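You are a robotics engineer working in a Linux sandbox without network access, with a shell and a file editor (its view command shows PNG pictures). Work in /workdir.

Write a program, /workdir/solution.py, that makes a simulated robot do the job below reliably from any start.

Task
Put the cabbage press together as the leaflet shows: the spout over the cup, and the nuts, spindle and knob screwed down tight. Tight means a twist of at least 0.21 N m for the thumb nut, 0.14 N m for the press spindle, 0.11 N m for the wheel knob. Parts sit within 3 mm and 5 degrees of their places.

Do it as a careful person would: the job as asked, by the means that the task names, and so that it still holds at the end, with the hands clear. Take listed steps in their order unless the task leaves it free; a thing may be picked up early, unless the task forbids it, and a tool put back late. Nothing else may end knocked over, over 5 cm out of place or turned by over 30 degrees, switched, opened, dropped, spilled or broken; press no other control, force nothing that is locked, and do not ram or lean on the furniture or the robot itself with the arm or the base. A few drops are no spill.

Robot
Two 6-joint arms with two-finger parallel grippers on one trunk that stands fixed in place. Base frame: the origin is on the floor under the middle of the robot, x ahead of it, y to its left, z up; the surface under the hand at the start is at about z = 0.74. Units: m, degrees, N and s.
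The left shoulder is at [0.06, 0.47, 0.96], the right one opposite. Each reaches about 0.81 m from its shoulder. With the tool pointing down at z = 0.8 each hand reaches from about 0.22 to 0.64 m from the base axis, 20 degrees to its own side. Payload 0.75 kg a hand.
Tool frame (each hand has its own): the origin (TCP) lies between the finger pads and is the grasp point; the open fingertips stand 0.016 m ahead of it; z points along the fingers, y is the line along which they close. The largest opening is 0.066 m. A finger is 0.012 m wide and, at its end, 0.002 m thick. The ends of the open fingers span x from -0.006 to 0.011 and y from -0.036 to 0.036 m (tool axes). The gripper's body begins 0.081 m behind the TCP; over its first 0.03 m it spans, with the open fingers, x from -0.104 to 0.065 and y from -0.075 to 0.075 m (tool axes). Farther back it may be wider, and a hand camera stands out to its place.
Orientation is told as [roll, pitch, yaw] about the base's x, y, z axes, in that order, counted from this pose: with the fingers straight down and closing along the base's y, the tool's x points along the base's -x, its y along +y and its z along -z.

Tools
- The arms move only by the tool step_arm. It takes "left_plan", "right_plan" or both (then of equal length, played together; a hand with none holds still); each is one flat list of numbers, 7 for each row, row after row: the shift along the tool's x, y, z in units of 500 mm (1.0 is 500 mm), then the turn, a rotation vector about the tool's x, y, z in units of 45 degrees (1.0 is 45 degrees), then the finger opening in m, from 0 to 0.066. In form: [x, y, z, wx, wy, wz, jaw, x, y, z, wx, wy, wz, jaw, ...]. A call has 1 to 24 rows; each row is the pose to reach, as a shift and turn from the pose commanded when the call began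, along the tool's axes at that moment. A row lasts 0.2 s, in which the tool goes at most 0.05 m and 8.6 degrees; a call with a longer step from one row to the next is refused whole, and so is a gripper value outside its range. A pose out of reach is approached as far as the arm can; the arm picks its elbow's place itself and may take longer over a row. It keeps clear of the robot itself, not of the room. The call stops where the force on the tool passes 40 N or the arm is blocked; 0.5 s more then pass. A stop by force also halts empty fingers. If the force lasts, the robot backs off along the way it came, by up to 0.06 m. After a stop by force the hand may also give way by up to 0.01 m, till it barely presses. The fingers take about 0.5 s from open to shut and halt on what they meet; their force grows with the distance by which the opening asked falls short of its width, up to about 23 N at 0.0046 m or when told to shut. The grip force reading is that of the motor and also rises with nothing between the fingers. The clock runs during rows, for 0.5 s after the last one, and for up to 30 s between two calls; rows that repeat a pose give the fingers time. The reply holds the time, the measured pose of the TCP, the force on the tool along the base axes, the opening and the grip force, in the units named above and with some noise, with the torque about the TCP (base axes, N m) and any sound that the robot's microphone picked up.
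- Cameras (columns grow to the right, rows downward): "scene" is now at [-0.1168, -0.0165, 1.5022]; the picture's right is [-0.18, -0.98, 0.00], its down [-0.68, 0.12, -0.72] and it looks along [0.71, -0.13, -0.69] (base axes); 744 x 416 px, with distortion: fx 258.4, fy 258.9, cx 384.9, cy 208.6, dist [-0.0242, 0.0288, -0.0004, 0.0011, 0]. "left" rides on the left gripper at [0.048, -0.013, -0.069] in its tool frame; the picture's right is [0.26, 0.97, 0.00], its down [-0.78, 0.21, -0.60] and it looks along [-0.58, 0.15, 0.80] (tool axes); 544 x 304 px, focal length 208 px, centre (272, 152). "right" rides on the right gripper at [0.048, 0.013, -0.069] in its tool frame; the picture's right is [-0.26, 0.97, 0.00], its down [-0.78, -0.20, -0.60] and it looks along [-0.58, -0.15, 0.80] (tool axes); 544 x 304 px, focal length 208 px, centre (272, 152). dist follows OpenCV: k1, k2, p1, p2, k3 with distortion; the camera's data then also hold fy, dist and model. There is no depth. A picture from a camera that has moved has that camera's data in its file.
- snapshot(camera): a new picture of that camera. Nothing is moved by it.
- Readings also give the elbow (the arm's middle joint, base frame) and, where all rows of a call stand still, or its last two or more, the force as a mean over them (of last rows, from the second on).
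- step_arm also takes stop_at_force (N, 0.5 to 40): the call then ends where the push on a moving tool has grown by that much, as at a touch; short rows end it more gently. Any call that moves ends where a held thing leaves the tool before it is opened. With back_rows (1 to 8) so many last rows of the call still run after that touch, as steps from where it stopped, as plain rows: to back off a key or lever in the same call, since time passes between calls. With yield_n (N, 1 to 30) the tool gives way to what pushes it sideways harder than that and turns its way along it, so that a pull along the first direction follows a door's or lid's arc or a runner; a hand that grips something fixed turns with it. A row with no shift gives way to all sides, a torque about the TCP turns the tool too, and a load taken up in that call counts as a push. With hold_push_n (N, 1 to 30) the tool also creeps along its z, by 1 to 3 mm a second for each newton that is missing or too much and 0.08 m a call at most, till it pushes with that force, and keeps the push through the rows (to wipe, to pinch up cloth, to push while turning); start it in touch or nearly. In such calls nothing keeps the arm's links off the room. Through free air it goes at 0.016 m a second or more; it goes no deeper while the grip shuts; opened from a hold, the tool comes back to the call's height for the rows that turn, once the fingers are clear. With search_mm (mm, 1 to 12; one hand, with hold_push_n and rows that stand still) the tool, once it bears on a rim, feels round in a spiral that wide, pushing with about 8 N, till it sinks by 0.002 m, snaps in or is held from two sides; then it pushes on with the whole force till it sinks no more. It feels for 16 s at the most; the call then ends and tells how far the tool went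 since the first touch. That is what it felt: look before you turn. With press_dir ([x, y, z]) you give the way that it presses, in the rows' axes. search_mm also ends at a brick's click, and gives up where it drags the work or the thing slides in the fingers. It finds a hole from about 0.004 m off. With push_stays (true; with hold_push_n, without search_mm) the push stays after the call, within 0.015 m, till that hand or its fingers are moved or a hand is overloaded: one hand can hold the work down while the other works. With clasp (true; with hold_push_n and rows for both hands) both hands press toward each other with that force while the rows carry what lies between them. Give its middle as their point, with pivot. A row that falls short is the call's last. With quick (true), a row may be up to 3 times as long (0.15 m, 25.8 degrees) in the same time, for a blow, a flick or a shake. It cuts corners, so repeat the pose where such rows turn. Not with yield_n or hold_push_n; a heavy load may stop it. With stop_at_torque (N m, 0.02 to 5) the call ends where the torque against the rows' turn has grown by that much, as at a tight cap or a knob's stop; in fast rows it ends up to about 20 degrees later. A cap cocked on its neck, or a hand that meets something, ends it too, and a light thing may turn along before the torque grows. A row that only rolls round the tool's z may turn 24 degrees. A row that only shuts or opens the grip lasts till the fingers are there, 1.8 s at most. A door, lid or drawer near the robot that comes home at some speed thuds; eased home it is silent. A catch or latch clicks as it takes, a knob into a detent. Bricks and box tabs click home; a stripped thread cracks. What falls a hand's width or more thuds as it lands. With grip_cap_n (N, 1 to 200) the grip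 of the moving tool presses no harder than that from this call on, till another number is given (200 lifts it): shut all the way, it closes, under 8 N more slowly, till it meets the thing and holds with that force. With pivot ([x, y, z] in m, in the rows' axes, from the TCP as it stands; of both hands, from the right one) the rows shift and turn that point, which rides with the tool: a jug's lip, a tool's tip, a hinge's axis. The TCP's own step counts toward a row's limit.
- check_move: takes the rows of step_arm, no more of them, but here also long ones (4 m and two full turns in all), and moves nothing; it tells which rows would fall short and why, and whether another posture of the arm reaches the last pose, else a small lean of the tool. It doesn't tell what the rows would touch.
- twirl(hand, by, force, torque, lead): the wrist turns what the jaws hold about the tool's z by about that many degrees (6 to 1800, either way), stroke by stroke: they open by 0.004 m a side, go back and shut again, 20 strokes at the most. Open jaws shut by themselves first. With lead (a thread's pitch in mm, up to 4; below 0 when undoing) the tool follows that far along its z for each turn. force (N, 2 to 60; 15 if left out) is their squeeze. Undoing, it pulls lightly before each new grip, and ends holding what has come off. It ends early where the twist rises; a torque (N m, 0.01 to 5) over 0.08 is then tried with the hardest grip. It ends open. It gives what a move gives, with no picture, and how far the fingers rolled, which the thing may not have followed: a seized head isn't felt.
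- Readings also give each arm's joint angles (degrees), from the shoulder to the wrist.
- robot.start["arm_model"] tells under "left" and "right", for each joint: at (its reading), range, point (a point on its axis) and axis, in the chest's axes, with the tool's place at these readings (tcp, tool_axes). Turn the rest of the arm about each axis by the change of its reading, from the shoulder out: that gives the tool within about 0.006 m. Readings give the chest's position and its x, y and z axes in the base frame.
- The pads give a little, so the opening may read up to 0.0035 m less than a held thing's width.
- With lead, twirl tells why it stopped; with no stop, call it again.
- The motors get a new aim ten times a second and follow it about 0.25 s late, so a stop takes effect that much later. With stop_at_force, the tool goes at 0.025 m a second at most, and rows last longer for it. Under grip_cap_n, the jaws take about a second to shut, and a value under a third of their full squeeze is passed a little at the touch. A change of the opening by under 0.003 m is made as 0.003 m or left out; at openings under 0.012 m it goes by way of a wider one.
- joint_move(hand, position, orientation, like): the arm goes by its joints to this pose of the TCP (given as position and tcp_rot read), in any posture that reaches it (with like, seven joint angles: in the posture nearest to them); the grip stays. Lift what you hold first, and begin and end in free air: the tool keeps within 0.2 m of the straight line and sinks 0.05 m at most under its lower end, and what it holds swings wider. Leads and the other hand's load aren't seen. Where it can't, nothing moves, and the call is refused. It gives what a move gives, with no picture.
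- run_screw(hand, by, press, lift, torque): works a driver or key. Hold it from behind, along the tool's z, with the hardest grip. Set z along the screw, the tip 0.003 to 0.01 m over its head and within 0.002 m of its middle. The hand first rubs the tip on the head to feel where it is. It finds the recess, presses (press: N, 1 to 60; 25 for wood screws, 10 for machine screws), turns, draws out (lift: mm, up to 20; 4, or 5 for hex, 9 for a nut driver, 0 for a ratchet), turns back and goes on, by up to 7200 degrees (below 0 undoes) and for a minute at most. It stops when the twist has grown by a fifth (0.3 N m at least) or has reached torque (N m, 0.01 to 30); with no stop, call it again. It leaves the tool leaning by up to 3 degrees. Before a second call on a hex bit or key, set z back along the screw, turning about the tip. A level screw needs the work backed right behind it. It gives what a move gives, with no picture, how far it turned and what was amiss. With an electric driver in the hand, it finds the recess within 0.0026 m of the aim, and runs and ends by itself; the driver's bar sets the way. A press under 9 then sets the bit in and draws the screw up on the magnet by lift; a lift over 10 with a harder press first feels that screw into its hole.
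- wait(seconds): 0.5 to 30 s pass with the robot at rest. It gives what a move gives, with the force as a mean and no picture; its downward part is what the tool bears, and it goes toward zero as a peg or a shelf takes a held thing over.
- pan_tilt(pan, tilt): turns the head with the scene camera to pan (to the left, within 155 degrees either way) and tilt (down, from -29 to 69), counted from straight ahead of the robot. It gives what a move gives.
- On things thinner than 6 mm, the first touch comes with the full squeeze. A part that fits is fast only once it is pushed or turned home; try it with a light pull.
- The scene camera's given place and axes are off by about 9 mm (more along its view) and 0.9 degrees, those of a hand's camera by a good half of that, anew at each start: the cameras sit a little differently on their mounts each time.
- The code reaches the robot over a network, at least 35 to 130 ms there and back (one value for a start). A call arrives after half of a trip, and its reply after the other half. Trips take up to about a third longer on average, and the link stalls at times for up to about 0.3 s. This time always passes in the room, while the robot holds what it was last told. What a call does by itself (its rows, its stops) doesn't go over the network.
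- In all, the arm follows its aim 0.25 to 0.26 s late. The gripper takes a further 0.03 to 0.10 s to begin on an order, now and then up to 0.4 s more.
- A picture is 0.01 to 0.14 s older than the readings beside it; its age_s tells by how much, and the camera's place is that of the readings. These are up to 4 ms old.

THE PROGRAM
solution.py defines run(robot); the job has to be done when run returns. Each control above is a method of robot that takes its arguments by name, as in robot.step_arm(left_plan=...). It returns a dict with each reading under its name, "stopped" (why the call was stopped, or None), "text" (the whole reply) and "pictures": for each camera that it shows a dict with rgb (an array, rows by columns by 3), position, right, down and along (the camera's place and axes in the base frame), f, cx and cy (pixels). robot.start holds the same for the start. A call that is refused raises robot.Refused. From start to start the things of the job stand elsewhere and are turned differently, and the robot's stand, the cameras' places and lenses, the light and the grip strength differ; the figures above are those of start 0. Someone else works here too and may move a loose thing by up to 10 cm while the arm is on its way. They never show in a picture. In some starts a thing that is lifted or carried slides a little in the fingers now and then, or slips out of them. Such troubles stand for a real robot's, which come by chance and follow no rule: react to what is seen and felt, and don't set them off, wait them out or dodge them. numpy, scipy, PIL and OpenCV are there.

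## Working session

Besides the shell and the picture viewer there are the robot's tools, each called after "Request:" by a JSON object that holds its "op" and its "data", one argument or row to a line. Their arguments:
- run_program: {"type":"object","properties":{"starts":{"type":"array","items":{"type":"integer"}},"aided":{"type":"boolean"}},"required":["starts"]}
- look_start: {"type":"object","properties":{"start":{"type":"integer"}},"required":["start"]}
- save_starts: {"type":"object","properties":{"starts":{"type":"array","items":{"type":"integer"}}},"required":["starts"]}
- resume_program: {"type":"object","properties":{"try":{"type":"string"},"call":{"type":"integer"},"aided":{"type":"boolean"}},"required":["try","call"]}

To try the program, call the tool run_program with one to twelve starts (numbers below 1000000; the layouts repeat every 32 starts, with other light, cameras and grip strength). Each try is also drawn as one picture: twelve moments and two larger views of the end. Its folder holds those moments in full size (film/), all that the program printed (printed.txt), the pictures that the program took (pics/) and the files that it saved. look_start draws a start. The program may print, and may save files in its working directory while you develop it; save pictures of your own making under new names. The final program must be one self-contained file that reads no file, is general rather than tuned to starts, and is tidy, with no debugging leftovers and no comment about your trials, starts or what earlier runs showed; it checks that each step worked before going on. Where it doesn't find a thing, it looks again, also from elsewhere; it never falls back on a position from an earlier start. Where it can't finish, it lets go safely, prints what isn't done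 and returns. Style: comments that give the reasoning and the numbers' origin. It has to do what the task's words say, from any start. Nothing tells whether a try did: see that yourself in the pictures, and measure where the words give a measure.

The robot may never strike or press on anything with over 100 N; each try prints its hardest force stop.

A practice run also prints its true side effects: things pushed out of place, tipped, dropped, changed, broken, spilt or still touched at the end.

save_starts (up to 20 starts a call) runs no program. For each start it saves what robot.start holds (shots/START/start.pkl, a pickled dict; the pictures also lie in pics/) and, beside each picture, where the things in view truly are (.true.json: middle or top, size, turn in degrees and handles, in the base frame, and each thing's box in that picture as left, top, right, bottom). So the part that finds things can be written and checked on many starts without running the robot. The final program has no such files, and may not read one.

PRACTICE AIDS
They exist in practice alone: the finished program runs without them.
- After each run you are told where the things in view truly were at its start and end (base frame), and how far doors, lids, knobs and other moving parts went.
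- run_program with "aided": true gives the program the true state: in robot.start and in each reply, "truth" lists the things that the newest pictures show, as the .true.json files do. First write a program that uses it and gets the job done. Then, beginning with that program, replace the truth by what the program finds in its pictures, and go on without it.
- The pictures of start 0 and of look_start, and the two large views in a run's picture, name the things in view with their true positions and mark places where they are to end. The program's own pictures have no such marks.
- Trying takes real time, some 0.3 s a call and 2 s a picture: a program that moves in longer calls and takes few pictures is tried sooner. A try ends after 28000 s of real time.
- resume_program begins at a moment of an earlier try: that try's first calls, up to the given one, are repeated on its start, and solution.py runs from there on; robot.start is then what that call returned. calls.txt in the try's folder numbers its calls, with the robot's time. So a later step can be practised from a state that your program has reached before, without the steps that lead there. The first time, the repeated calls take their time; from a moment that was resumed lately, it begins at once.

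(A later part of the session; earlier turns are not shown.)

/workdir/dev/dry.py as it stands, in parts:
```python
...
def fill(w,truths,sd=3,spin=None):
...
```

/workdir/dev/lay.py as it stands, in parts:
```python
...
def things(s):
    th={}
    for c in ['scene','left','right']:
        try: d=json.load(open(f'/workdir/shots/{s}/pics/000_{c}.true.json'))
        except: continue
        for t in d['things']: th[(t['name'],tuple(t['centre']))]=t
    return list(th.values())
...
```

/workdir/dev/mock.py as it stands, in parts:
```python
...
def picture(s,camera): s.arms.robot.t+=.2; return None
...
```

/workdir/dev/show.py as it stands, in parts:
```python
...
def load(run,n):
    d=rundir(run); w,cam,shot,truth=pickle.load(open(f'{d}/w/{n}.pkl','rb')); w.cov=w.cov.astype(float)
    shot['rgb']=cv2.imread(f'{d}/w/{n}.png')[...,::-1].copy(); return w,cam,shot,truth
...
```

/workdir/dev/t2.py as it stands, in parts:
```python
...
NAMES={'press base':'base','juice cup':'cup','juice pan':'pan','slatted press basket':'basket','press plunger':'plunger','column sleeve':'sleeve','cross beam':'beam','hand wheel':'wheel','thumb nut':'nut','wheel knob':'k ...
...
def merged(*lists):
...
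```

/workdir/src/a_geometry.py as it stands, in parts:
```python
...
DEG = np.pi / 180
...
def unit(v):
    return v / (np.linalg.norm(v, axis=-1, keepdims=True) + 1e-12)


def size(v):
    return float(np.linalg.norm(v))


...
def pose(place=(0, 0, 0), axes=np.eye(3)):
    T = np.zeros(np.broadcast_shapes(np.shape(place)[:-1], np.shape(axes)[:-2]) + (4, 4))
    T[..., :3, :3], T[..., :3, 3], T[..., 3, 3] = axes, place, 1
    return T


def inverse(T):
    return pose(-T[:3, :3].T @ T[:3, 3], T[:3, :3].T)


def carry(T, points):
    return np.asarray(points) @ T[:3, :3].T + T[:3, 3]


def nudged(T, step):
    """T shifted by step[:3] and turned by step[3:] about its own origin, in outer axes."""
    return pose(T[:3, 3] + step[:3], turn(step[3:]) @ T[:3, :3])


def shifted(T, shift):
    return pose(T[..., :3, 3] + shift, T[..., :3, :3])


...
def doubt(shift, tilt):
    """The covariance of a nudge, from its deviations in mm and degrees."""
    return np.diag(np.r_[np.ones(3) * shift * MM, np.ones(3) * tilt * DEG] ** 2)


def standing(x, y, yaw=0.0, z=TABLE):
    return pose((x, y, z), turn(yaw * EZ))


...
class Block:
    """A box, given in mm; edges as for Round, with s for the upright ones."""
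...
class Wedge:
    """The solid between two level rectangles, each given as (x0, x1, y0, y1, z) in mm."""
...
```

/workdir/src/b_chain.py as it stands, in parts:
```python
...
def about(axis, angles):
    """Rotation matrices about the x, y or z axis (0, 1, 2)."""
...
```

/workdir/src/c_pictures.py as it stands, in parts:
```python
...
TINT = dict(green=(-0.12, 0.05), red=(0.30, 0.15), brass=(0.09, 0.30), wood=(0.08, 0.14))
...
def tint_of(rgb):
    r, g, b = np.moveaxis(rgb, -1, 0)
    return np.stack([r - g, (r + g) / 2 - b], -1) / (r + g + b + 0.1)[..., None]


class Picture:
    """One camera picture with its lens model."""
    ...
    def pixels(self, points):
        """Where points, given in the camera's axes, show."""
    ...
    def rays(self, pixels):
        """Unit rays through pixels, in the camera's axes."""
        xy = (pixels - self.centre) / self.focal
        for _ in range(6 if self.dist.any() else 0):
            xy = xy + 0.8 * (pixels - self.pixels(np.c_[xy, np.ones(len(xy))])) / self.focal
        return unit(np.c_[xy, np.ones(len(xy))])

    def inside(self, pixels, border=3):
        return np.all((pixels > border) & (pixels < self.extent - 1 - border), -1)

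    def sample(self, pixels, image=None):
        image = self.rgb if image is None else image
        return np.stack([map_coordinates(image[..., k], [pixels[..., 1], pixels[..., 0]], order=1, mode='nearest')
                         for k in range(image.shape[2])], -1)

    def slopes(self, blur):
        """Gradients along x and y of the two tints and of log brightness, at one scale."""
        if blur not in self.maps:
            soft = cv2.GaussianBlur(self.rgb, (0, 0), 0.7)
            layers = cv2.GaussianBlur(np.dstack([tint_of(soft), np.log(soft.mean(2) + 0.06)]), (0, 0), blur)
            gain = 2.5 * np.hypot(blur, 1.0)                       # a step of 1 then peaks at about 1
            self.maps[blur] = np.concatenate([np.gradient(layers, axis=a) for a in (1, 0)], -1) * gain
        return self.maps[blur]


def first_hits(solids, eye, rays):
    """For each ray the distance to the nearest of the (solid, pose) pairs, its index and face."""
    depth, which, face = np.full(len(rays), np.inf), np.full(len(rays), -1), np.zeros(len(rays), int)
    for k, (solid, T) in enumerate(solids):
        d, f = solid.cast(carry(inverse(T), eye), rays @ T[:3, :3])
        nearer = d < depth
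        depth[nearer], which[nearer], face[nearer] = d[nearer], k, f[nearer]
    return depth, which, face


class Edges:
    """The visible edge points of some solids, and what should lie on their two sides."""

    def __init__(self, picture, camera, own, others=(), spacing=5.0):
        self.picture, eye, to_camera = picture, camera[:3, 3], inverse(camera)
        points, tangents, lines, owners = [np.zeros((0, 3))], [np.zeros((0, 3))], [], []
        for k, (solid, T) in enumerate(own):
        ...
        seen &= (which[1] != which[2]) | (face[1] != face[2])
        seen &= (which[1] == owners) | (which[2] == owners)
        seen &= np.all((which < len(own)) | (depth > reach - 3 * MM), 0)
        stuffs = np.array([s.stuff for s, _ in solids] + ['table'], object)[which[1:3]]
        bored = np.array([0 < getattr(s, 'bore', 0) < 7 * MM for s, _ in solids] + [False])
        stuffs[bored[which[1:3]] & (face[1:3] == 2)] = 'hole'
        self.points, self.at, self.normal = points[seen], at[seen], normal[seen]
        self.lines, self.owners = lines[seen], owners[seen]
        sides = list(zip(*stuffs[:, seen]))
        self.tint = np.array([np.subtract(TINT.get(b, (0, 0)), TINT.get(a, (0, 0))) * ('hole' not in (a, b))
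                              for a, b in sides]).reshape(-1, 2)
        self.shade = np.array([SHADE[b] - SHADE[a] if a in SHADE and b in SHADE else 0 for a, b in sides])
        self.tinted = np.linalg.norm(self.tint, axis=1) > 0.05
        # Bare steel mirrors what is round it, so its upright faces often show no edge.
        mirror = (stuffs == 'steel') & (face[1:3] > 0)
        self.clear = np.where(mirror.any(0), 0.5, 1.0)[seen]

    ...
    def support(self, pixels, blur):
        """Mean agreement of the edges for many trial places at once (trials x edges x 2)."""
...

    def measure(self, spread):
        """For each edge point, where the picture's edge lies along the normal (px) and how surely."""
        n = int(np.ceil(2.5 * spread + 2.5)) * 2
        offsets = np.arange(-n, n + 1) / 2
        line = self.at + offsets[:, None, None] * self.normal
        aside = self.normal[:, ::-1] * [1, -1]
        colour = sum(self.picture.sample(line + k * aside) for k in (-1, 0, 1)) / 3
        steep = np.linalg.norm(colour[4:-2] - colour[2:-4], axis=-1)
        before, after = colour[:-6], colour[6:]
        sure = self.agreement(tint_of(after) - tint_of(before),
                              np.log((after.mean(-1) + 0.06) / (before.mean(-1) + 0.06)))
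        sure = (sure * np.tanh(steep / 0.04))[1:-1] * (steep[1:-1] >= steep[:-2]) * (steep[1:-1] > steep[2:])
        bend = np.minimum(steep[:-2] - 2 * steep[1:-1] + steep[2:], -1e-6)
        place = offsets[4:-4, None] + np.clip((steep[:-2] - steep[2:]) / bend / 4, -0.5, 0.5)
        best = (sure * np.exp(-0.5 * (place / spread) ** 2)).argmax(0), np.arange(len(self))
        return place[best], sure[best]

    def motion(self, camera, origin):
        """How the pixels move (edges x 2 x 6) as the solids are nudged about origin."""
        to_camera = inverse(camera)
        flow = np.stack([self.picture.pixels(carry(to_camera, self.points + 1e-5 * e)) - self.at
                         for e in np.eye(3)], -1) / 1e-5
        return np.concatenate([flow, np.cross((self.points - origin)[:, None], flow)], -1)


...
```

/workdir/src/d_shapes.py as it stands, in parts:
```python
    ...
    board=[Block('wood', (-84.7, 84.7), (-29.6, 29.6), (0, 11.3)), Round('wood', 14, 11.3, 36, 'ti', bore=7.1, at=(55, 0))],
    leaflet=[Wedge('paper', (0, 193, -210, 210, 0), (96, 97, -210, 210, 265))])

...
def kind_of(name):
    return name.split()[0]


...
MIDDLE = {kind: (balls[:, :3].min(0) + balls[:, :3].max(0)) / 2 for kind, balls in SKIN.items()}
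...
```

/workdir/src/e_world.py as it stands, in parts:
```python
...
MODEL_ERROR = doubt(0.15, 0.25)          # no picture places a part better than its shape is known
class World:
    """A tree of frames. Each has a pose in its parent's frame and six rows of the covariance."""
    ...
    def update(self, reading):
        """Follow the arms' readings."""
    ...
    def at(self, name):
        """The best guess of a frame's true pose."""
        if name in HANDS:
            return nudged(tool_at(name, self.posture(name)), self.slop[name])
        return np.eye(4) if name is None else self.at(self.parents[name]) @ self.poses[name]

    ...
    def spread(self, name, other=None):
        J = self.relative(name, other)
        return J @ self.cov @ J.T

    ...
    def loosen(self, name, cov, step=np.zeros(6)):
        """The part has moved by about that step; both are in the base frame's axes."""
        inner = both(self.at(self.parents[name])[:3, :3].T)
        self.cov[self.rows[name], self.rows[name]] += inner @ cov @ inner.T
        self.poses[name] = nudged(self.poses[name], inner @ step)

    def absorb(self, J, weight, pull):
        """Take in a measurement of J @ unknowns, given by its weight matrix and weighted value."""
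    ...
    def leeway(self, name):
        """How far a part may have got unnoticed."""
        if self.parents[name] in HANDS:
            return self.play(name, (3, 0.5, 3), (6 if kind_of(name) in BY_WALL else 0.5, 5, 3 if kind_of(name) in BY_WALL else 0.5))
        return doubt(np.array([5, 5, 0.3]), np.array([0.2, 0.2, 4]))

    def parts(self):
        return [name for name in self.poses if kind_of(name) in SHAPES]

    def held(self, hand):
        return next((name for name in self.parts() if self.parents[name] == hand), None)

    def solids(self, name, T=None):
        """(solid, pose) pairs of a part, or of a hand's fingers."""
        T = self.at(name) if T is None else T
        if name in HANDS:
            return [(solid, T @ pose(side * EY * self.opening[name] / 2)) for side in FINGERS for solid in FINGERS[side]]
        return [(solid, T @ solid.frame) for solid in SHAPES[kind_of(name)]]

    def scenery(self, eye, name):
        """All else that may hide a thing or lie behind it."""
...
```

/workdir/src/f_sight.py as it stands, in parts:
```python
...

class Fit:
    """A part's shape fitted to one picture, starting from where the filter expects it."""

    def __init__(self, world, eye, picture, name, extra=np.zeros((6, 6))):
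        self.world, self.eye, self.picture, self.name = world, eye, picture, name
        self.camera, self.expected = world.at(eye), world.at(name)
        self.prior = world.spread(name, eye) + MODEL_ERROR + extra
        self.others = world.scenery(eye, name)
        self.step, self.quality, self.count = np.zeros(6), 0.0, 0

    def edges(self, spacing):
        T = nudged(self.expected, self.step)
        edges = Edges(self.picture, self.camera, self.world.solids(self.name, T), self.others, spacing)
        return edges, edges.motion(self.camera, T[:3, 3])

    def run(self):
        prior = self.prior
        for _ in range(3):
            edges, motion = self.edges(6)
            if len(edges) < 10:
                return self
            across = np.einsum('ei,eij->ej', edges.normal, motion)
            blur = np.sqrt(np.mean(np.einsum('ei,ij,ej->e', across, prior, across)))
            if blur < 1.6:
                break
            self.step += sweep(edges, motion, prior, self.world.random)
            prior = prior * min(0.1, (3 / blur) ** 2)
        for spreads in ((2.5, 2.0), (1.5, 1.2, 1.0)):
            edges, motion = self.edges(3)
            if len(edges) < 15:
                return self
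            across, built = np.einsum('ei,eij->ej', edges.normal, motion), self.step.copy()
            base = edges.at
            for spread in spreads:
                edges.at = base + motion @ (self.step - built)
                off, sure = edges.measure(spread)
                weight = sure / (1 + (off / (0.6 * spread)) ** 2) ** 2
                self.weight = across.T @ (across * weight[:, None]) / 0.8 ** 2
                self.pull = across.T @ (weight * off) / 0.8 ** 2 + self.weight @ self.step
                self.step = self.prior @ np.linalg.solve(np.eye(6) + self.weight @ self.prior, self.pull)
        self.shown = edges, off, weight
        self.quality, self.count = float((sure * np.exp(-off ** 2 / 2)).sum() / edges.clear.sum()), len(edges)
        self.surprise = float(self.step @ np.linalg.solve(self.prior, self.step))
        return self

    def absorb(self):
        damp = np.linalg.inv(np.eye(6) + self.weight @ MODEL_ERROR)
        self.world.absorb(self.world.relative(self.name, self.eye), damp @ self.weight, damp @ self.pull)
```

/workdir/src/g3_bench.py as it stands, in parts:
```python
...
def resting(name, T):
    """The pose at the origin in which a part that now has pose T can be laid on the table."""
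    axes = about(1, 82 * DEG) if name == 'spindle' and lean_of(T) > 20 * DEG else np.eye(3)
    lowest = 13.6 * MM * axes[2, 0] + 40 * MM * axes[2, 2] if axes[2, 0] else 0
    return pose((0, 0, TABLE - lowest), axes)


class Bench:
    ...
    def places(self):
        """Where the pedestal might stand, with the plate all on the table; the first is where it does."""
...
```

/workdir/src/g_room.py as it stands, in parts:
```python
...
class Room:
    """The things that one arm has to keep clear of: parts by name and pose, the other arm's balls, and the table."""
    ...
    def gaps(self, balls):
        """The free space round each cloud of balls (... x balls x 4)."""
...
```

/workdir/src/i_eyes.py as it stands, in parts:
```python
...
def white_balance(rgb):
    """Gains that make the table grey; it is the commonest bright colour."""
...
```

View /workdir/v/a.png

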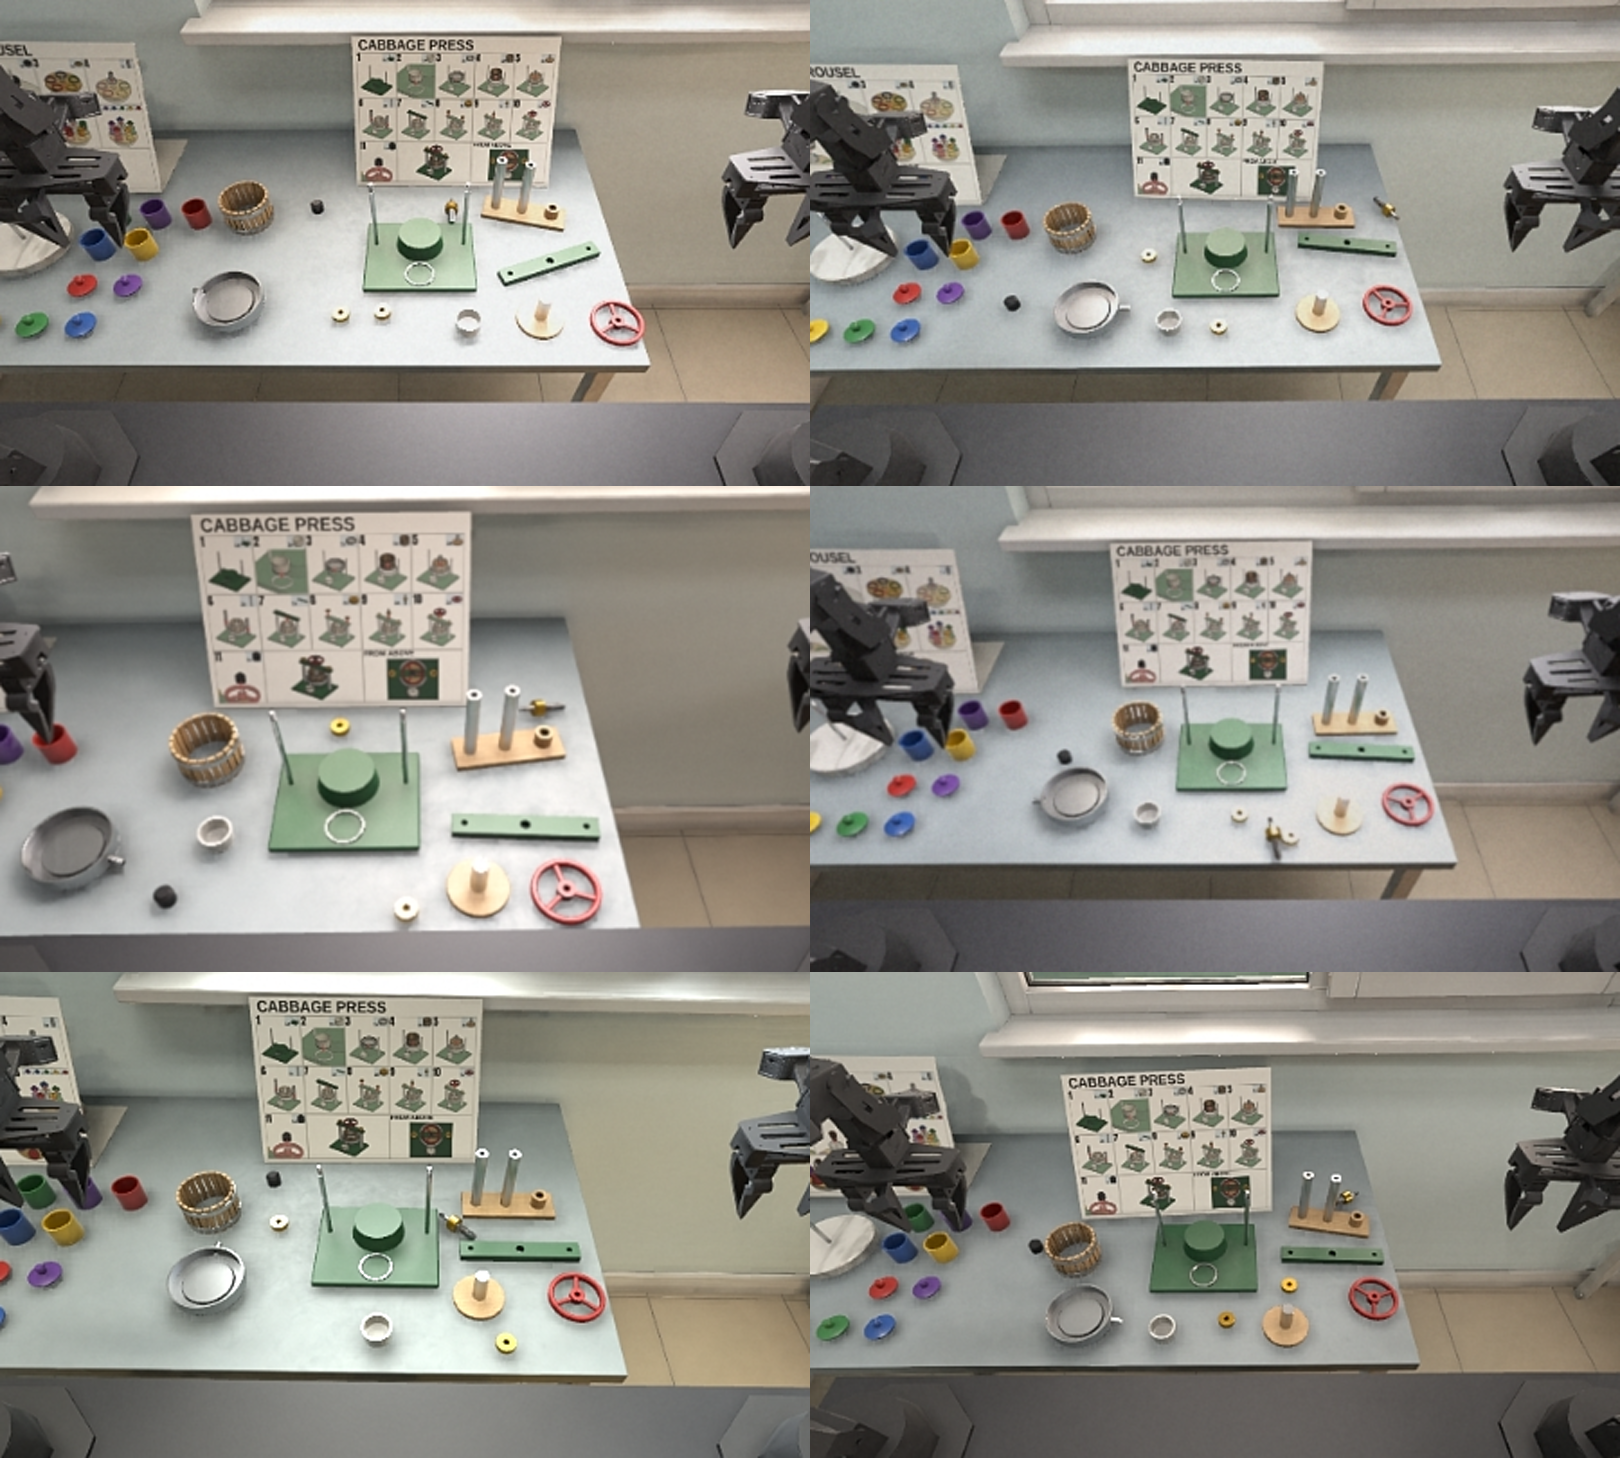

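```bash
cd /workdir
python3 - <<'E'
p='/workdir/src/d_shapes.py'; s=open(p).read()
s=s.replace("leaflet=[Wedge('paper', (0, 193, -210, 210, 0), (96, 97, -210, 210, 265))])","leaflet=[Block('paper', (0, 1), (-210, 210), (0, 282), axes=about(1, 20 * DEG))])")
open(p,'w').write(s)
E
cat > dev/det.py <<'E'
import sys; sys.path[:0]=['/workdir/dev','/workdir/src']
from rec import *
from i_eyes import *
from t2 import NAMES,merged,tpose
from show import load,overlay
from mont import mont,up
import lay
def dataset(s):
    if s<90:
        st=pickle.load(open(f'/workdir/shots/{s}/start.pkl','rb')); w=World(st); shot=st['pictures']['scene']
    else: w,_,shot,_=load(f'054_start{s}',6)
    tr=merged(lay.things(s%32 if s>=90 else s)); return w,shot,tr
def scan(w,eye,pic,kind,rests,low,high,cell=.1):
    cam=w.at(eye); out=[]
    for x in np.arange(low[0]+cell/2,high[0]+cell/2,cell):
      for y in np.arange(low[1]+cell/2,high[1]+cell/2,cell):
        px=size(cam[:3,3]-(x,y,TABLE))/pic.focal[0]; blur=1 if kind in('nut','knob','cup','spindle') else 2
        g=np.arange(-cell/2,cell/2,px*(blur*.8+.4)); off=np.stack(np.meshgrid(g,g),-1).reshape(-1,2)
        for R in rests:
            T=shifted(R,(x,y,0)); e=Edges(pic,cam,w.solids(kind,T),(),3 if blur==1 else 6)
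            if len(e)<8: continue
            sc=e.support(e.at+np.einsum('eij,tj->tei',e.motion(cam,T[:3,3])[...,:2],off),blur)
            for k in np.argsort(-sc)[:12]: out.append((sc[k],shifted(T,(*off[k],0))))
    out.sort(key=lambda o:-o[0]); keep=[]
    for sc,T in out:
        m=carry(T,MIDDLE[kind])
        if all(size(m-carry(U,MIDDLE[kind]))>.02 for _,U in keep): keep.append((sc,T))
        if len(keep)>=12: break
    return keep
def rests(kind):
    ya=dict(beam=range(0,180,10),board=range(0,360,10),base=range(-10,11,10),spindle=range(0,360,20),leaflet=range(-10,11,5)).get(kind,[0])
    R=resting('spindle',pose(axes=about(1,1.4))) if kind=='spindle' else standing(0,0)
    return [pose(axes=about(2,a*DEG))@R for a in ya]
if __name__=='__main__':
  for s in map(int,sys.argv[1:]):
    w,shot,tr=dataset(s); pic=Picture(shot,white_balance(shot['rgb'])); w.add('scene camera',pic.told,doubt(9,.9)); o=f'{s}:'
    for kind in('base','board','basket','pan','beam','plunger','wheel','cup','knob','spindle','nut'):
        t0=time.process_time(); ts=[t for t in tr if NAMES[t['name']]==kind]
        b=w.at('base')[:3,3] if kind!='base' else None
        lo,hi=((.3,-.2),(.7,.3)) if b is None else ((b[0]-.25,b[1]-.42),(b[0]+.18,b[1]+.46))
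        c=scan(w,'scene camera',pic,kind,rests(kind),lo,hi); room=Room(w,floor=False)
        c=[(sc,T) for sc,T in c if room.gaps(np.r_[carry(T,MIDDLE[kind]),0][None])>-.001]
        ok=[any(size((carry(T,MIDDLE[kind])-t['centre'])[:2])<.028 for t in ts) for _,T in c]
        rk=[i for i,k in enumerate(ok) if k][:len(ts)]
        o+=f" {kind}{rk}"+','.join(f'{c[i][0]*100:.0f}' for i in rk)+f"/{max([sc for (sc,_),k in zip(c,ok) if not k],default=0)*100:.0f}"+(f'({time.process_time()-t0:.0f}s)' if len(sys.argv)<4 else '')
        for j,i in enumerate(rk):
            n=kind+(' %d'%j if kind=='nut' else ''); w.add(n,c[i][1],doubt(np.array([6,6,.3]),np.array([.1,.1,6]))); f=Fit(w,'scene camera',pic,n).run()
            if f.count and f.quality>.3: f.absorb()
            o+=f'q{f.quality*100:.0f}'
        if kind=='base' and not rk: break
    print(o,flush=True)
E
export OMP_NUM_THREADS=1 OPENBLAS_NUM_THREADS=1; cd dev; (python3 det.py 96 & python3 det.py 99 103 106 111 117; wait)
```

```text
99: base[0]39/20q73 board[0]73/56q74 basket[0]77/56q74 pan[2]62/64q95 beam[0]57/43q78 plunger[2]50/51q52 wheel[0]56/41q66 cup[9]53/97q62 knob[0]79/66q83 spindle[0]60/58q103 nut[3, 7]45,41/78q60q44
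96: base[0]42/19(1s)q74 board[0]67/66(7s)q75 basket[0]78/43(0s)q70 pan[1]62/63(0s)q98 beam[0]49/34(4s)q77 plunger[]/64(0s) wheel[0]53/43(0s)q71 cup[6]61/98(0s)q63 knob[0]80/70(0s)q0 spindle[4]52/60(5s)q90 nut[4, 6]48,41/78(0s)q62q49
103: base[0]49/22q74 board[0]78/47q80 basket[0]83/50q78 pan[2]55/65q82 beam[0]54/37q72 plunger[3]44/51q51 wheel[0]61/39q72 cup[4]59/80q66 knob[1]85/89q86 spindle[0]65/64q88 nut[0]91/51q94
106: base[0]45/33q77 board[0]69/49q72 basket[0]73/51q63 pan[2]57/65q73 beam[0]58/39q77 plunger[10]29/60q33 wheel[0]46/40q61 cup[4]55/95q58 knob[0]75/66q0 spindle[2]51/63q74 nut[7]36/87q50
111: base[0]42/23q80 board[0]81/55q84 basket[0]83/58q84 pan[2]59/64q102 beam[0]74/53q86 plunger[0]62/53q81 wheel[0]70/42q83 cup[5]59/99q65 knob[0]84/74q0 spindle[0]62/60q107 nut[0, 5]89,43/60q92q45
117: base[0]58/29q90 board[0]72/52q78 basket[0]81/61q81 pan[]/65 beam[0]68/42q85 plunger[0]70/60q81 wheel[0]58/39q71 cup[7]62/97q69 knob[0]73/66q0 spindle[3]59/65q68 nut[0, 1]94,89/76q97q95
```

```bash
cd /workdir; cat > dev/col.py <<'E'
from det import *
import collections,glob
C=collections.defaultdict(list)
def table_level(pic):
    l=pic.rgb[::2,::2].mean(2).ravel(); return np.median(l[(l>np.percentile(l,55))&(l<.96)])
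def collect(w,eye,pic,tag):
    cam=w.at(eye); lev=table_level(pic)
    for n in w.parts():
        if n=='leaflet': continue
        f=Fit(w,eye,pic,n).run()
        if f.count<20 or f.quality<.4: continue
        T=nudged(f.expected,f.step); own=w.solids(n,T); px=pic.pixels(carry(inverse(cam),carry(T,SKIN[kind_of(n)][:,:3]))); lo,hi=px.min(0)-6,px.max(0)+6
        P=np.random.default_rng(0).uniform(lo,hi,(500,2)); P=P[pic.inside(P)]
        if len(P)<20: continue
        so=own+f.others; _,wh,_=first_hits(so,cam[:3,3],pic.rays(P)@cam[:3,:3].T); c=pic.sample(P)
        for k in set(wh):
            if k<len(own): C[tag,'table' if k<0 else so[k][0].stuff+' '+kind_of(n)].append(np.c_[tint_of(c[wh==k]),c[wh==k].mean(1)/lev])
from dry import fill
for s in [96,99,103,106,111,117]+list(range(0,32,2)):
    w,shot,tr=dataset(s); pic=Picture(shot,white_balance(shot['rgb'])); w.add('scene camera',pic.told,doubt(9,.9)); fill(w,tr,1)
    f=Fit(w,'scene camera',pic,'base').run(); f.absorb(); collect(w,'scene camera',pic,'scene')
    if s>90:
        for n in sorted(int(p.split('/')[-1][:-4]) for p in glob.glob(f'/workdir/runs/054_start{s}/w/*.pkl'))[7:17]:
            w,cam,shot,_=load(f'054_start{s}',n); collect(w,cam+' camera',Picture(shot,white_balance(shot['rgb'])),'hand')
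for k in sorted(C):
    a=np.vstack(C[k]); print(k,len(a),*[np.percentile(a[:,i],[5,25,50,75,95]).round(2) for i in range(3)])
E
export OMP_NUM_THREADS=1 OPENBLAS_NUM_THREADS=1; cd dev; python3 col.py | sed -E 's/ +/ /g; s/0\././g'
```

```text
('hand', 'black knob') 2746 [-.02 -. . .01 .02] [-.02 -.01 . .01 .02] [.12 .19 .28 .44 .71]
('hand', 'brass nut') 7843 [.01 .06 .09 .11 .13] [.04 .17 .24 .28 .31] [.34 .47 .58 .72 1.09]
('hand', 'green base') 5754 [-.16 -.12 -.1 -.07 -.03] [.01 .03 .04 .04 .05] [.25 .52 .6 .7 .9 ]
('hand', 'green beam') 3770 [-.13 -.1 -.08 -.06 -.03] [-. .02 .03 .04 .05] [.24 .56 .64 .74 .88]
('hand', 'hole beam') 124 [-.25 -.18 -.12 -.03 . ] [-.01 .01 .03 .06 .11] [.04 .11 .24 .4 .58]
('hand', 'red wheel') 601 [.12 .23 .31 .35 .43] [.06 .12 .16 .18 .22] [.27 .45 .63 .72 .85]
('hand', 'steel base') 880 [-.12 -.04 -.01 .01 .02] [-.01 . .01 .03 .04] [.32 .51 .64 .77 1.21]
('hand', 'steel pan') 5024 [-.01 -. . .01 .02] [-.01 -. . .01 .02] [.35 .58 .71 .82 1.26]
('hand', 'steel plunger') 492 [. .01 .05 .09 .1 ] [-. .01 .06 .13 .15] [.6 .69 .76 .93 1.52]
('hand', 'steel sleeve') 7513 [-.02 -.01 .01 .03 .09] [-.01 .01 .02 .05 .13] [.51 .6 .66 .74 1.14]
('hand', 'table') 72011 [-.02 -. -. . .02] [-.02 -.01 -. . .03] [.61 .84 .96 1.05 1.16]
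('hand', 'white cup') 4277 [-.01 .01 .01 .02 .03] [-.01 .01 .02 .02 .03] [.61 .79 .92 1.09 1.32]
('hand', 'wood basket') 10447 [. .04 .07 .09 .11] [.01 .05 .1 .13 .16] [.35 .49 .59 .69 .95]
('hand', 'wood board') 4235 [.02 .05 .07 .08 .11] [.04 .09 .11 .12 .16] [.36 .63 .9 1.02 1.12]
('hand', 'wood plunger') 2112 [.03 .05 .07 .08 .09] [.06 .09 .11 .12 .13] [.71 .97 1.04 1.13 1.2 ]
('scene', 'black knob') 644 [-.03 -.01 -.01 . .01] [-.03 -.02 -.02 -.01 -. ] [.2 .28 .38 .56 .84]
('scene', 'brass nut') 4096 [-.02 -. .01 .04 .1 ] [-.02 .02 .08 .16 .28] [.46 .92 1.34 1.54 1.8 ]
('scene', 'green base') 4613 [-.15 -.08 -.06 -.04 -.03] [-.01 . .01 .02 .04] [.29 .73 .89 1.07 1.25]
('scene', 'green beam') 3792 [-.11 -.08 -.06 -.05 -.03] [-.02 -. .01 .02 .03] [.24 .59 .85 1.02 1.31]
('scene', 'hole beam') 141 [-.28 -.18 -.13 -.09 -.05] [-.02 .02 .04 .07 .12] [.05 .13 .24 .37 .61]
('scene', 'red wheel') 2619 [.07 .12 .18 .24 .34] [.02 .05 .08 .12 .18] [.33 .55 .78 1.02 1.35]
('scene', 'steel base') 412 [-.1 -.05 -.03 -.02 . ] [-.02 -.01 -. .01 .03] [.42 .65 .82 1.05 1.51]
('scene', 'steel pan') 4863 [-.02 -.01 -. . .01] [-.03 -.02 -.01 -.01 . ] [.45 .73 .94 1.17 1.61]
('scene', 'steel plunger') 779 [-.01 .01 .04 .06 .08] [-.03 -. .06 .09 .12] [.71 .85 .99 1.43 1.85]
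('scene', 'steel sleeve') 2905 [-.03 -.01 -. .01 .07] [-.02 -.01 . .02 .11] [.59 .69 .82 .96 1.44]
('scene', 'table') 76350 [-.02 -.01 -.01 -. .02] [-.03 -.02 -.02 -.01 .03] [.78 1.03 1.19 1.35 1.59]
('scene', 'white cup') 3259 [-.01 -. . .01 .02] [-.02 -.01 -. .01 .02] [.67 .83 1.04 1.31 1.66]
('scene', 'wood basket') 3627 [. .03 .05 .07 .1 ] [. .04 .07 .11 .14] [.36 .49 .6 .74 1.03]
('scene', 'wood board') 2649 [.01 .04 .06 .07 .11] [.03 .07 .09 .11 .16] [.46 .82 1.04 1.2 1.44]
('scene', 'wood plunger') 2793 [-. .02 .05 .06 .07] [.01 .05 .07 .08 .1 ] [.73 1.12 1.28 1.4 1.77]
```

```bash
cd /workdir; python3 dev/show.py 054_start106 23 25 41 43 -r
```

```text
(no output)
```

View /workdir/v/a.png

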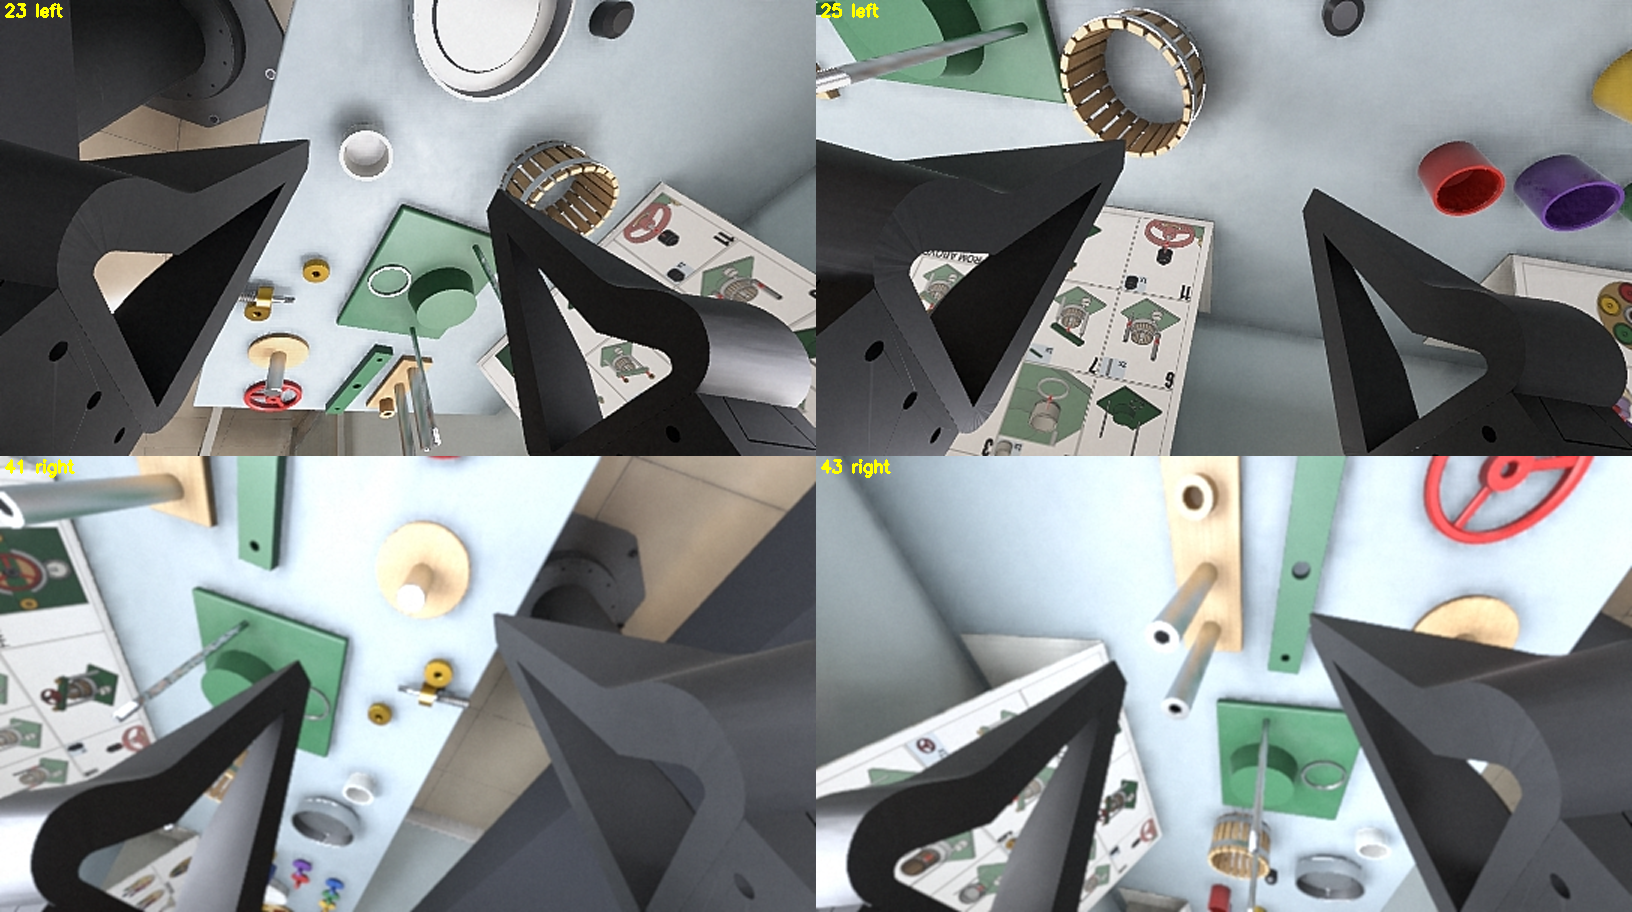

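```bash
cd /workdir; python3 - <<'E'
p='/workdir/src/c_pictures.py'; s=open(p).read()
s=s.replace("""        return self.maps[blur]

""","""        return self.maps[blur]

    def likeness(self, stuff):
        \"\"\"For each pixel, from 0 to 1: how well its colour suits a stuff, against the table round it.\"\"\"
        if 'table' not in self.maps:
            small = cv2.resize(np.clip(self.rgb * 255, 0, 255).astype(np.uint8), None, fx=0.25, fy=0.25, interpolation=cv2.INTER_AREA)
            around = cv2.resize(cv2.medianBlur(small, 25), tuple(self.extent)).astype(np.float32) / 255
            own = tint_of(around)
            tint = tint_of(cv2.GaussianBlur(self.rgb, (0, 0), 0.6)) - own * (np.linalg.norm(own, axis=2, keepdims=True) < 0.035)
            light, strength = self.rgb.mean(2) / (around.mean(2) + 0.02), np.linalg.norm(tint, axis=2)
            grey, dark = np.exp(-(strength / 0.05) ** 2), np.clip((0.65 - light) / 0.25, 0, 1)
            self.maps.update(table=grey * (1 - dark), white=grey * (1 - dark), paper=grey * (1 - dark), black=grey ** 0.3 * dark,
                             steel=0.3 + 0.7 * grey, hole=0.5 + 0.5 * dark, finger=0.5 + 0.5 * dark)
            for name, hue in TINT.items():
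                aside = np.arccos(np.clip(tint @ unit(np.array(hue)) / (strength + 1e-6), -1, 1))
                self.maps[name] = np.tanh(strength / (0.3 * size(hue))) * np.exp(-(aside / (35 * DEG)) ** 2)
        return self.maps[stuff]

""")
s=s.replace("""        sides = list(zip(*stuffs[:, seen]))
""","""        self.stuffs = stuffs[:, seen]
        sides = list(zip(*self.stuffs))
""")
s=s.replace("""    def measure(self, spread):""","""    def colours(self, pixels):
        \"\"\"How well the colours beside the edges suit the stuffs, each stuff counting alike, for many trial places.\"\"\"
        beside = np.clip(np.rint(pixels[..., None, :, :] + np.multiply.outer((-1.5, 1.5), self.normal)).astype(int), 0, self.picture.extent - 1)
        spots = {stuff: beside[..., self.stuffs == stuff, :] for stuff in set(self.stuffs.flat) if (self.stuffs == stuff).mean() > 0.08}
        return np.prod([self.picture.likeness(stuff)[u[..., 1], u[..., 0]].mean(-1) for stuff, u in spots.items()], 0)

    def measure(self, spread):""")
open(p,'w').write(s)
p='/workdir/dev/det.py'; s=open(p).read()
s=s.replace("blur=1 if kind in('nut','knob','cup','spindle') else 2","blur=2 if kind in('beam','board','base','leaflet') else 1")
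s=s.replace("""sc=e.support(e.at+np.einsum('eij,tj->tei',e.motion(cam,T[:3,3])[...,:2],off),blur)
            for k in np.argsort(-sc)[:12]: out.append((sc[k],shifted(T,(*off[k],0))))""","""P=e.at+np.einsum('eij,tj->tei',e.motion(cam,T[:3,3])[...,:2],off); col=e.colours(P); top=np.argsort(-col)[:len(col) if kind in('pan','cup','leaflet') else 60]
            sc=e.support(P[top],blur)*col[top]**POW
            for k in np.argsort(-sc)[:12]: out.append((sc[k],shifted(T,(*off[top[k]],0))))""")
s=s.replace("def scan(","POW=float(os.environ.get('POW',.7))\ndef scan(").replace("(b[0]+.18,b[1]+.46)","(b[0]+.15,b[1]+.46)").replace("        ok=[","        c=[(sc,T) for sc,T in c if b is None or T[0,3]<b[0]+.16]\n        ok=[")
open(p,'w').write(s)
E
export OMP_NUM_THREADS=1 OPENBLAS_NUM_THREADS=1; cd dev; (python3 det.py 96 99 & python3 det.py  103 106 111 117; wait)
```

```text
96: base[0]22/7(1s)q74 board[0]45/32(6s)q75 basket[0]53/18(0s)q69 pan[0]55/37(1s)q96 beam[0]26/16(3s)q76 plunger[5]5/22(0s)q19 wheel[0]22/12(0s)q73 cup[1]46/48(0s)q64 knob[0]55/25(0s)q0 spindle[0]36/28(3s)q82 nut[]/21(0s)
103: base[0]27/8q74 board[0]59/27q82 basket[0]65/9q79 pan[0]56/29q81 beam[0]28/20q72 plunger[0]18/16q51 wheel[0]44/11q73 cup[0]52/51q65 knob[0]79/29q86 spindle[0]37/36q86 nut[0]68/12q94
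99: base[0]22/13(0s)q73 board[0]57/28(5s)q84 basket[0]62/21(0s)q74 pan[0]55/33(1s)q97 beam[0]32/15(3s)q78 plunger[0]25/20(0s)q53 wheel[0]36/12(0s)q70 cup[1]43/50(0s)q60 knob[0]68/18(0s)q0 spindle[0]35/15(3s)q78 nut[0]17/16(0s)q59
106: base[0]26/16q77 board[0]49/21q72 basket[0]57/19q61 pan[0]48/35q73 beam[0]32/16q77 plunger[]/20 wheel[0]37/13q59 cup[1]41/46q57 knob[0]68/18q0 spindle[0]36/15q74 nut[0]30/15q0
111: base[0]22/10q80 board[1]32/55q77 basket[0]72/14q85 pan[0]60/30q102 beam[0]36/15q86 plunger[0]41/18q81 wheel[0]57/13q84 cup[0]44/40q64 knob[0]62/22q0 spindle[0]36/27q110 nut[0, 5]50,11/17q92q48
117: base[0]31/12q90 board[0]63/35q85 basket[0]69/18q82 pan[0]49/36q91 beam[0]43/14q85 plunger[0]37/22q80 wheel[0]42/16q70 cup[0]44/43q70 knob[0]64/30q0 spindle[4]28/38q81 nut[0, 1]69,66/13q95q96
```

```bash
cd /workdir; python3 - <<'E'
p='/workdir/src/f_sight.py'; s=open(p).read()
s=s.replace('''class Fit:
    """A part's shape fitted to one picture, starting from where the filter expects it."""

    def __init__(self, world, eye, picture, name, extra=np.zeros((6, 6))):
        self.world, self.eye, self.picture, self.name = world, eye, picture, name
        self.camera, self.expected = world.at(eye), world.at(name)
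        self.prior = world.spread(name, eye) + MODEL_ERROR + extra
        self.others = world.scenery(eye, name)
        self.step, self.quality, self.count = np.zeros(6), 0.0, 0
''','''Guess = namedtuple('Guess', 'cov step', defaults=[np.zeros((6, 6)), np.zeros(6)])        # of how a part has moved unseen


class Fit:
    """A part's shape fitted to one picture, starting from where the filter expects it and a guess."""

    def __init__(self, world, eye, picture, name, guess=Guess()):
        self.world, self.eye, self.picture, self.name, self.guess = world, eye, picture, name, guess
        self.camera, self.expected = world.at(eye), nudged(world.at(name), guess.step)
        self.prior = world.spread(name, eye) + MODEL_ERROR + guess.cov
        self.others = world.scenery(eye, name)
        self.step, self.quality, self.count = np.zeros(6), 0.0, 0
''')
s=s.replace("""        self.shown = edges, off, weight
        self.quality, self.count = float((sure * np.exp(-off ** 2 / 2)).sum() / edges.clear.sum()), len(edges)
        self.surprise = float(self.step @ np.linalg.solve(self.prior, self.step))
""","""        self.shown, self.matched = edges, sure * np.exp(-off ** 2 / 2)
        self.quality, self.count = float(self.matched.sum() / edges.clear.sum()), len(edges)
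        self.surprise = float(self.step @ np.linalg.solve(self.prior, self.step))  #dev
""")
s=s.replace("""    def absorb(self):
""","""    def absorb(self):
        if self.guess.cov.any():
            self.world.loosen(self.name, *self.guess)
""")
open(p,'w').write(s)
E
cat > dev/inhand.py <<'E'
from det import *
import re
def held_pics(run):
    import glob
    for n in sorted(int(p.split('/')[-1][:-4]) for p in glob.glob(f'/workdir/runs/{run}/w/*.pkl')):
        w,cam,shot,tr=load(run,n)
        if cam!='scene' and w.held(cam): yield n,w,cam,shot,tr
if __name__=='__main__':
  for run in sys.argv[1:]:
    last=None;k=0
    for n,w,cam,shot,tr in held_pics(run):
        name=w.held(cam); k=k+1 if name==last else 0; last=name
        if k>1: continue
        pic=Picture(shot,white_balance(shot['rgb'])); o=f'{n} {name}:'
        for g in [Guess()]+[Guess(w.leeway(name)+doubt(np.array([0,0,3]),0),-d*MM*np.eye(6)[2]) for d in(0,9,18,27)]:
            f=Fit(w,cam+' camera',pic,name,g).run(); s=(g.step+f.step)/([MM]*3+[DEG]*3)
            o+=f' {f.quality*100:.0f}/{f.count}z{s[2]:.0f}r{size(s[3:]):.0f}'
        print(o)
E
export OMP_NUM_THREADS=1 OPENBLAS_NUM_THREADS=1; cd dev; python3 inhand.py 054_start117 054_start106 & python3 - <<'E' > /tmp/sp.txt
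import lay
print([ (s,t['tilt'],round((t['centre'][2]-.74)*1000)) for s in range(32) for t in lay.things(s) if 'spindle' in t['name']])
E
wait; cat /tmp/sp.txt
```

```text
54 cup: 66/178z0r0 66/176z0r1 67/178z0r1 66/174z-0r1 26/151z-28r8
56 cup: 72/178z0r0 72/178z0r1 72/177z-0r1 72/177z-0r1 35/141z-28r6
77 pan: 72/118z-1r2 73/127z-2r1 75/126z-2r1 61/129z-8r6 54/140z-11r9
80 pan: 79/112z0r0 79/111z0r1 27/154z-18r14 27/156z-20r14 27/158z-29r8
100 basket: 60/151z0r3 58/149z0r2 58/149z0r2 51/158z-1r3 34/160z-15r11
103 basket: 57/152z-0r0 56/150z-0r0 53/150z0r0 56/151z-0r0 31/156z-15r11
127 plunger: 67/142z-0r1 67/141z-0r1 71/139z0r1 67/142z-0r1 15/121z-15r13
129 plunger: 73/142z0r1 74/142z0r1 74/142z0r1 74/142z0r1 16/123z-24r2
157 nut left: 77/109z0r1 77/104z-0r3 76/106z-0r2 77/106z-0r3 78/107z0r1
159 nut left: 79/108z0r1 80/108z0r1 78/104z0r1 79/106z-0r1 79/108z-0r1
196 sleeve right: 38/109z-0r2 76/97z-19r4 84/103z-20r1 83/103z-20r1 83/103z-20r1
199 sleeve right: 64/112z0r1 72/114z-5r3 107/104z-20r2 108/104z-20r2 108/104z-21r2
56 cup: 69/160z0r0 68/160z-0r0 69/160z-0r0 69/160z-0r0 48/145z-7r4
58 cup: 77/163z0r0 77/163z0r0 77/163z0r0 77/163z0r0 37/141z-32r10
78 nut left: 61/97z1r1 61/96z2r1 62/97z2r1 60/94z1r1 34/72z-21r3
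80 nut left: 71/97z0r0 71/97z2r1 73/97z1r1 71/98z1r1 71/99z1r1
96 spindle: 0/0z0r0 0/0z0r0 0/0z-8r5 0/0z-14r4 0/0z-19r4
99 spindle: 0/0z0r0 0/0z0r0 0/0z-9r0 0/0z-18r0 0/0z-39r12
139 pan: 82/115z-3r4 86/117z-5r1 89/117z-6r2 71/116z-10r6 66/114z-12r9
143 pan: 72/116z-0r0 72/115z-5r4 74/110z-6r5 63/110z-7r8 64/109z-9r11
165 basket: 29/145z-2r2 64/154z0r3 64/155z0r3 47/149z-6r3 38/161z-17r13
167 basket: 69/154z0r0 69/154z0r0 69/154z0r0 68/155z-0r0 40/164z-16r11
190 plunger: 67/179z-0r0 67/179z-0r0 67/179z-0r0 67/180z-0r0 19/149z-21r2
193 plunger: 68/178z-0r0 68/179z0r0 68/181z0r0 68/180z-0r0 20/142z-25r4
223 sleeve right: 100/108z-0r0 100/109z0r0 101/108z-0r0 78/107z-21r5 70/104z-32r7
226 sleeve right: 123/109z-1r0 124/109z-1r0 123/108z-1r0 120/107z-1r1 82/106z-26r4
262 sleeve left: 70/50z1r1 78/51z3r0 78/51z3r0 71/51z1r1 41/52z-16r1
266 sleeve left: 71/43z-0r3 84/43z2r4 80/44z1r4 79/44z1r4 17/39z-22r5
[(0, 99, 16), (1, 80, 13), (2, 80, 13), (3, 90, 14), (4, 90, 19), (5, 80, 13), (6, 80, 13), (7, 80, 13), (8, 80, 14), (9, 90, 14), (10, 90, 14), (11, 90, 14), (12, 97, 16), (13, 90, 14), (14, 80, 21), (15, 90, 14), (16, 80, 13), (17, 80, 13), (18, 94, 18), (19, 90, 14), (20, 90, 14), (21, 90, 14), (22, 90, 14), (23, 80, 13), (24, 0, 41), (25, 90, 14), (26, 95, 20), (27, 90, 14), (28, 90, 14), (29, 80, 13), (30, 80, 14), (31, 90, 19)]
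```

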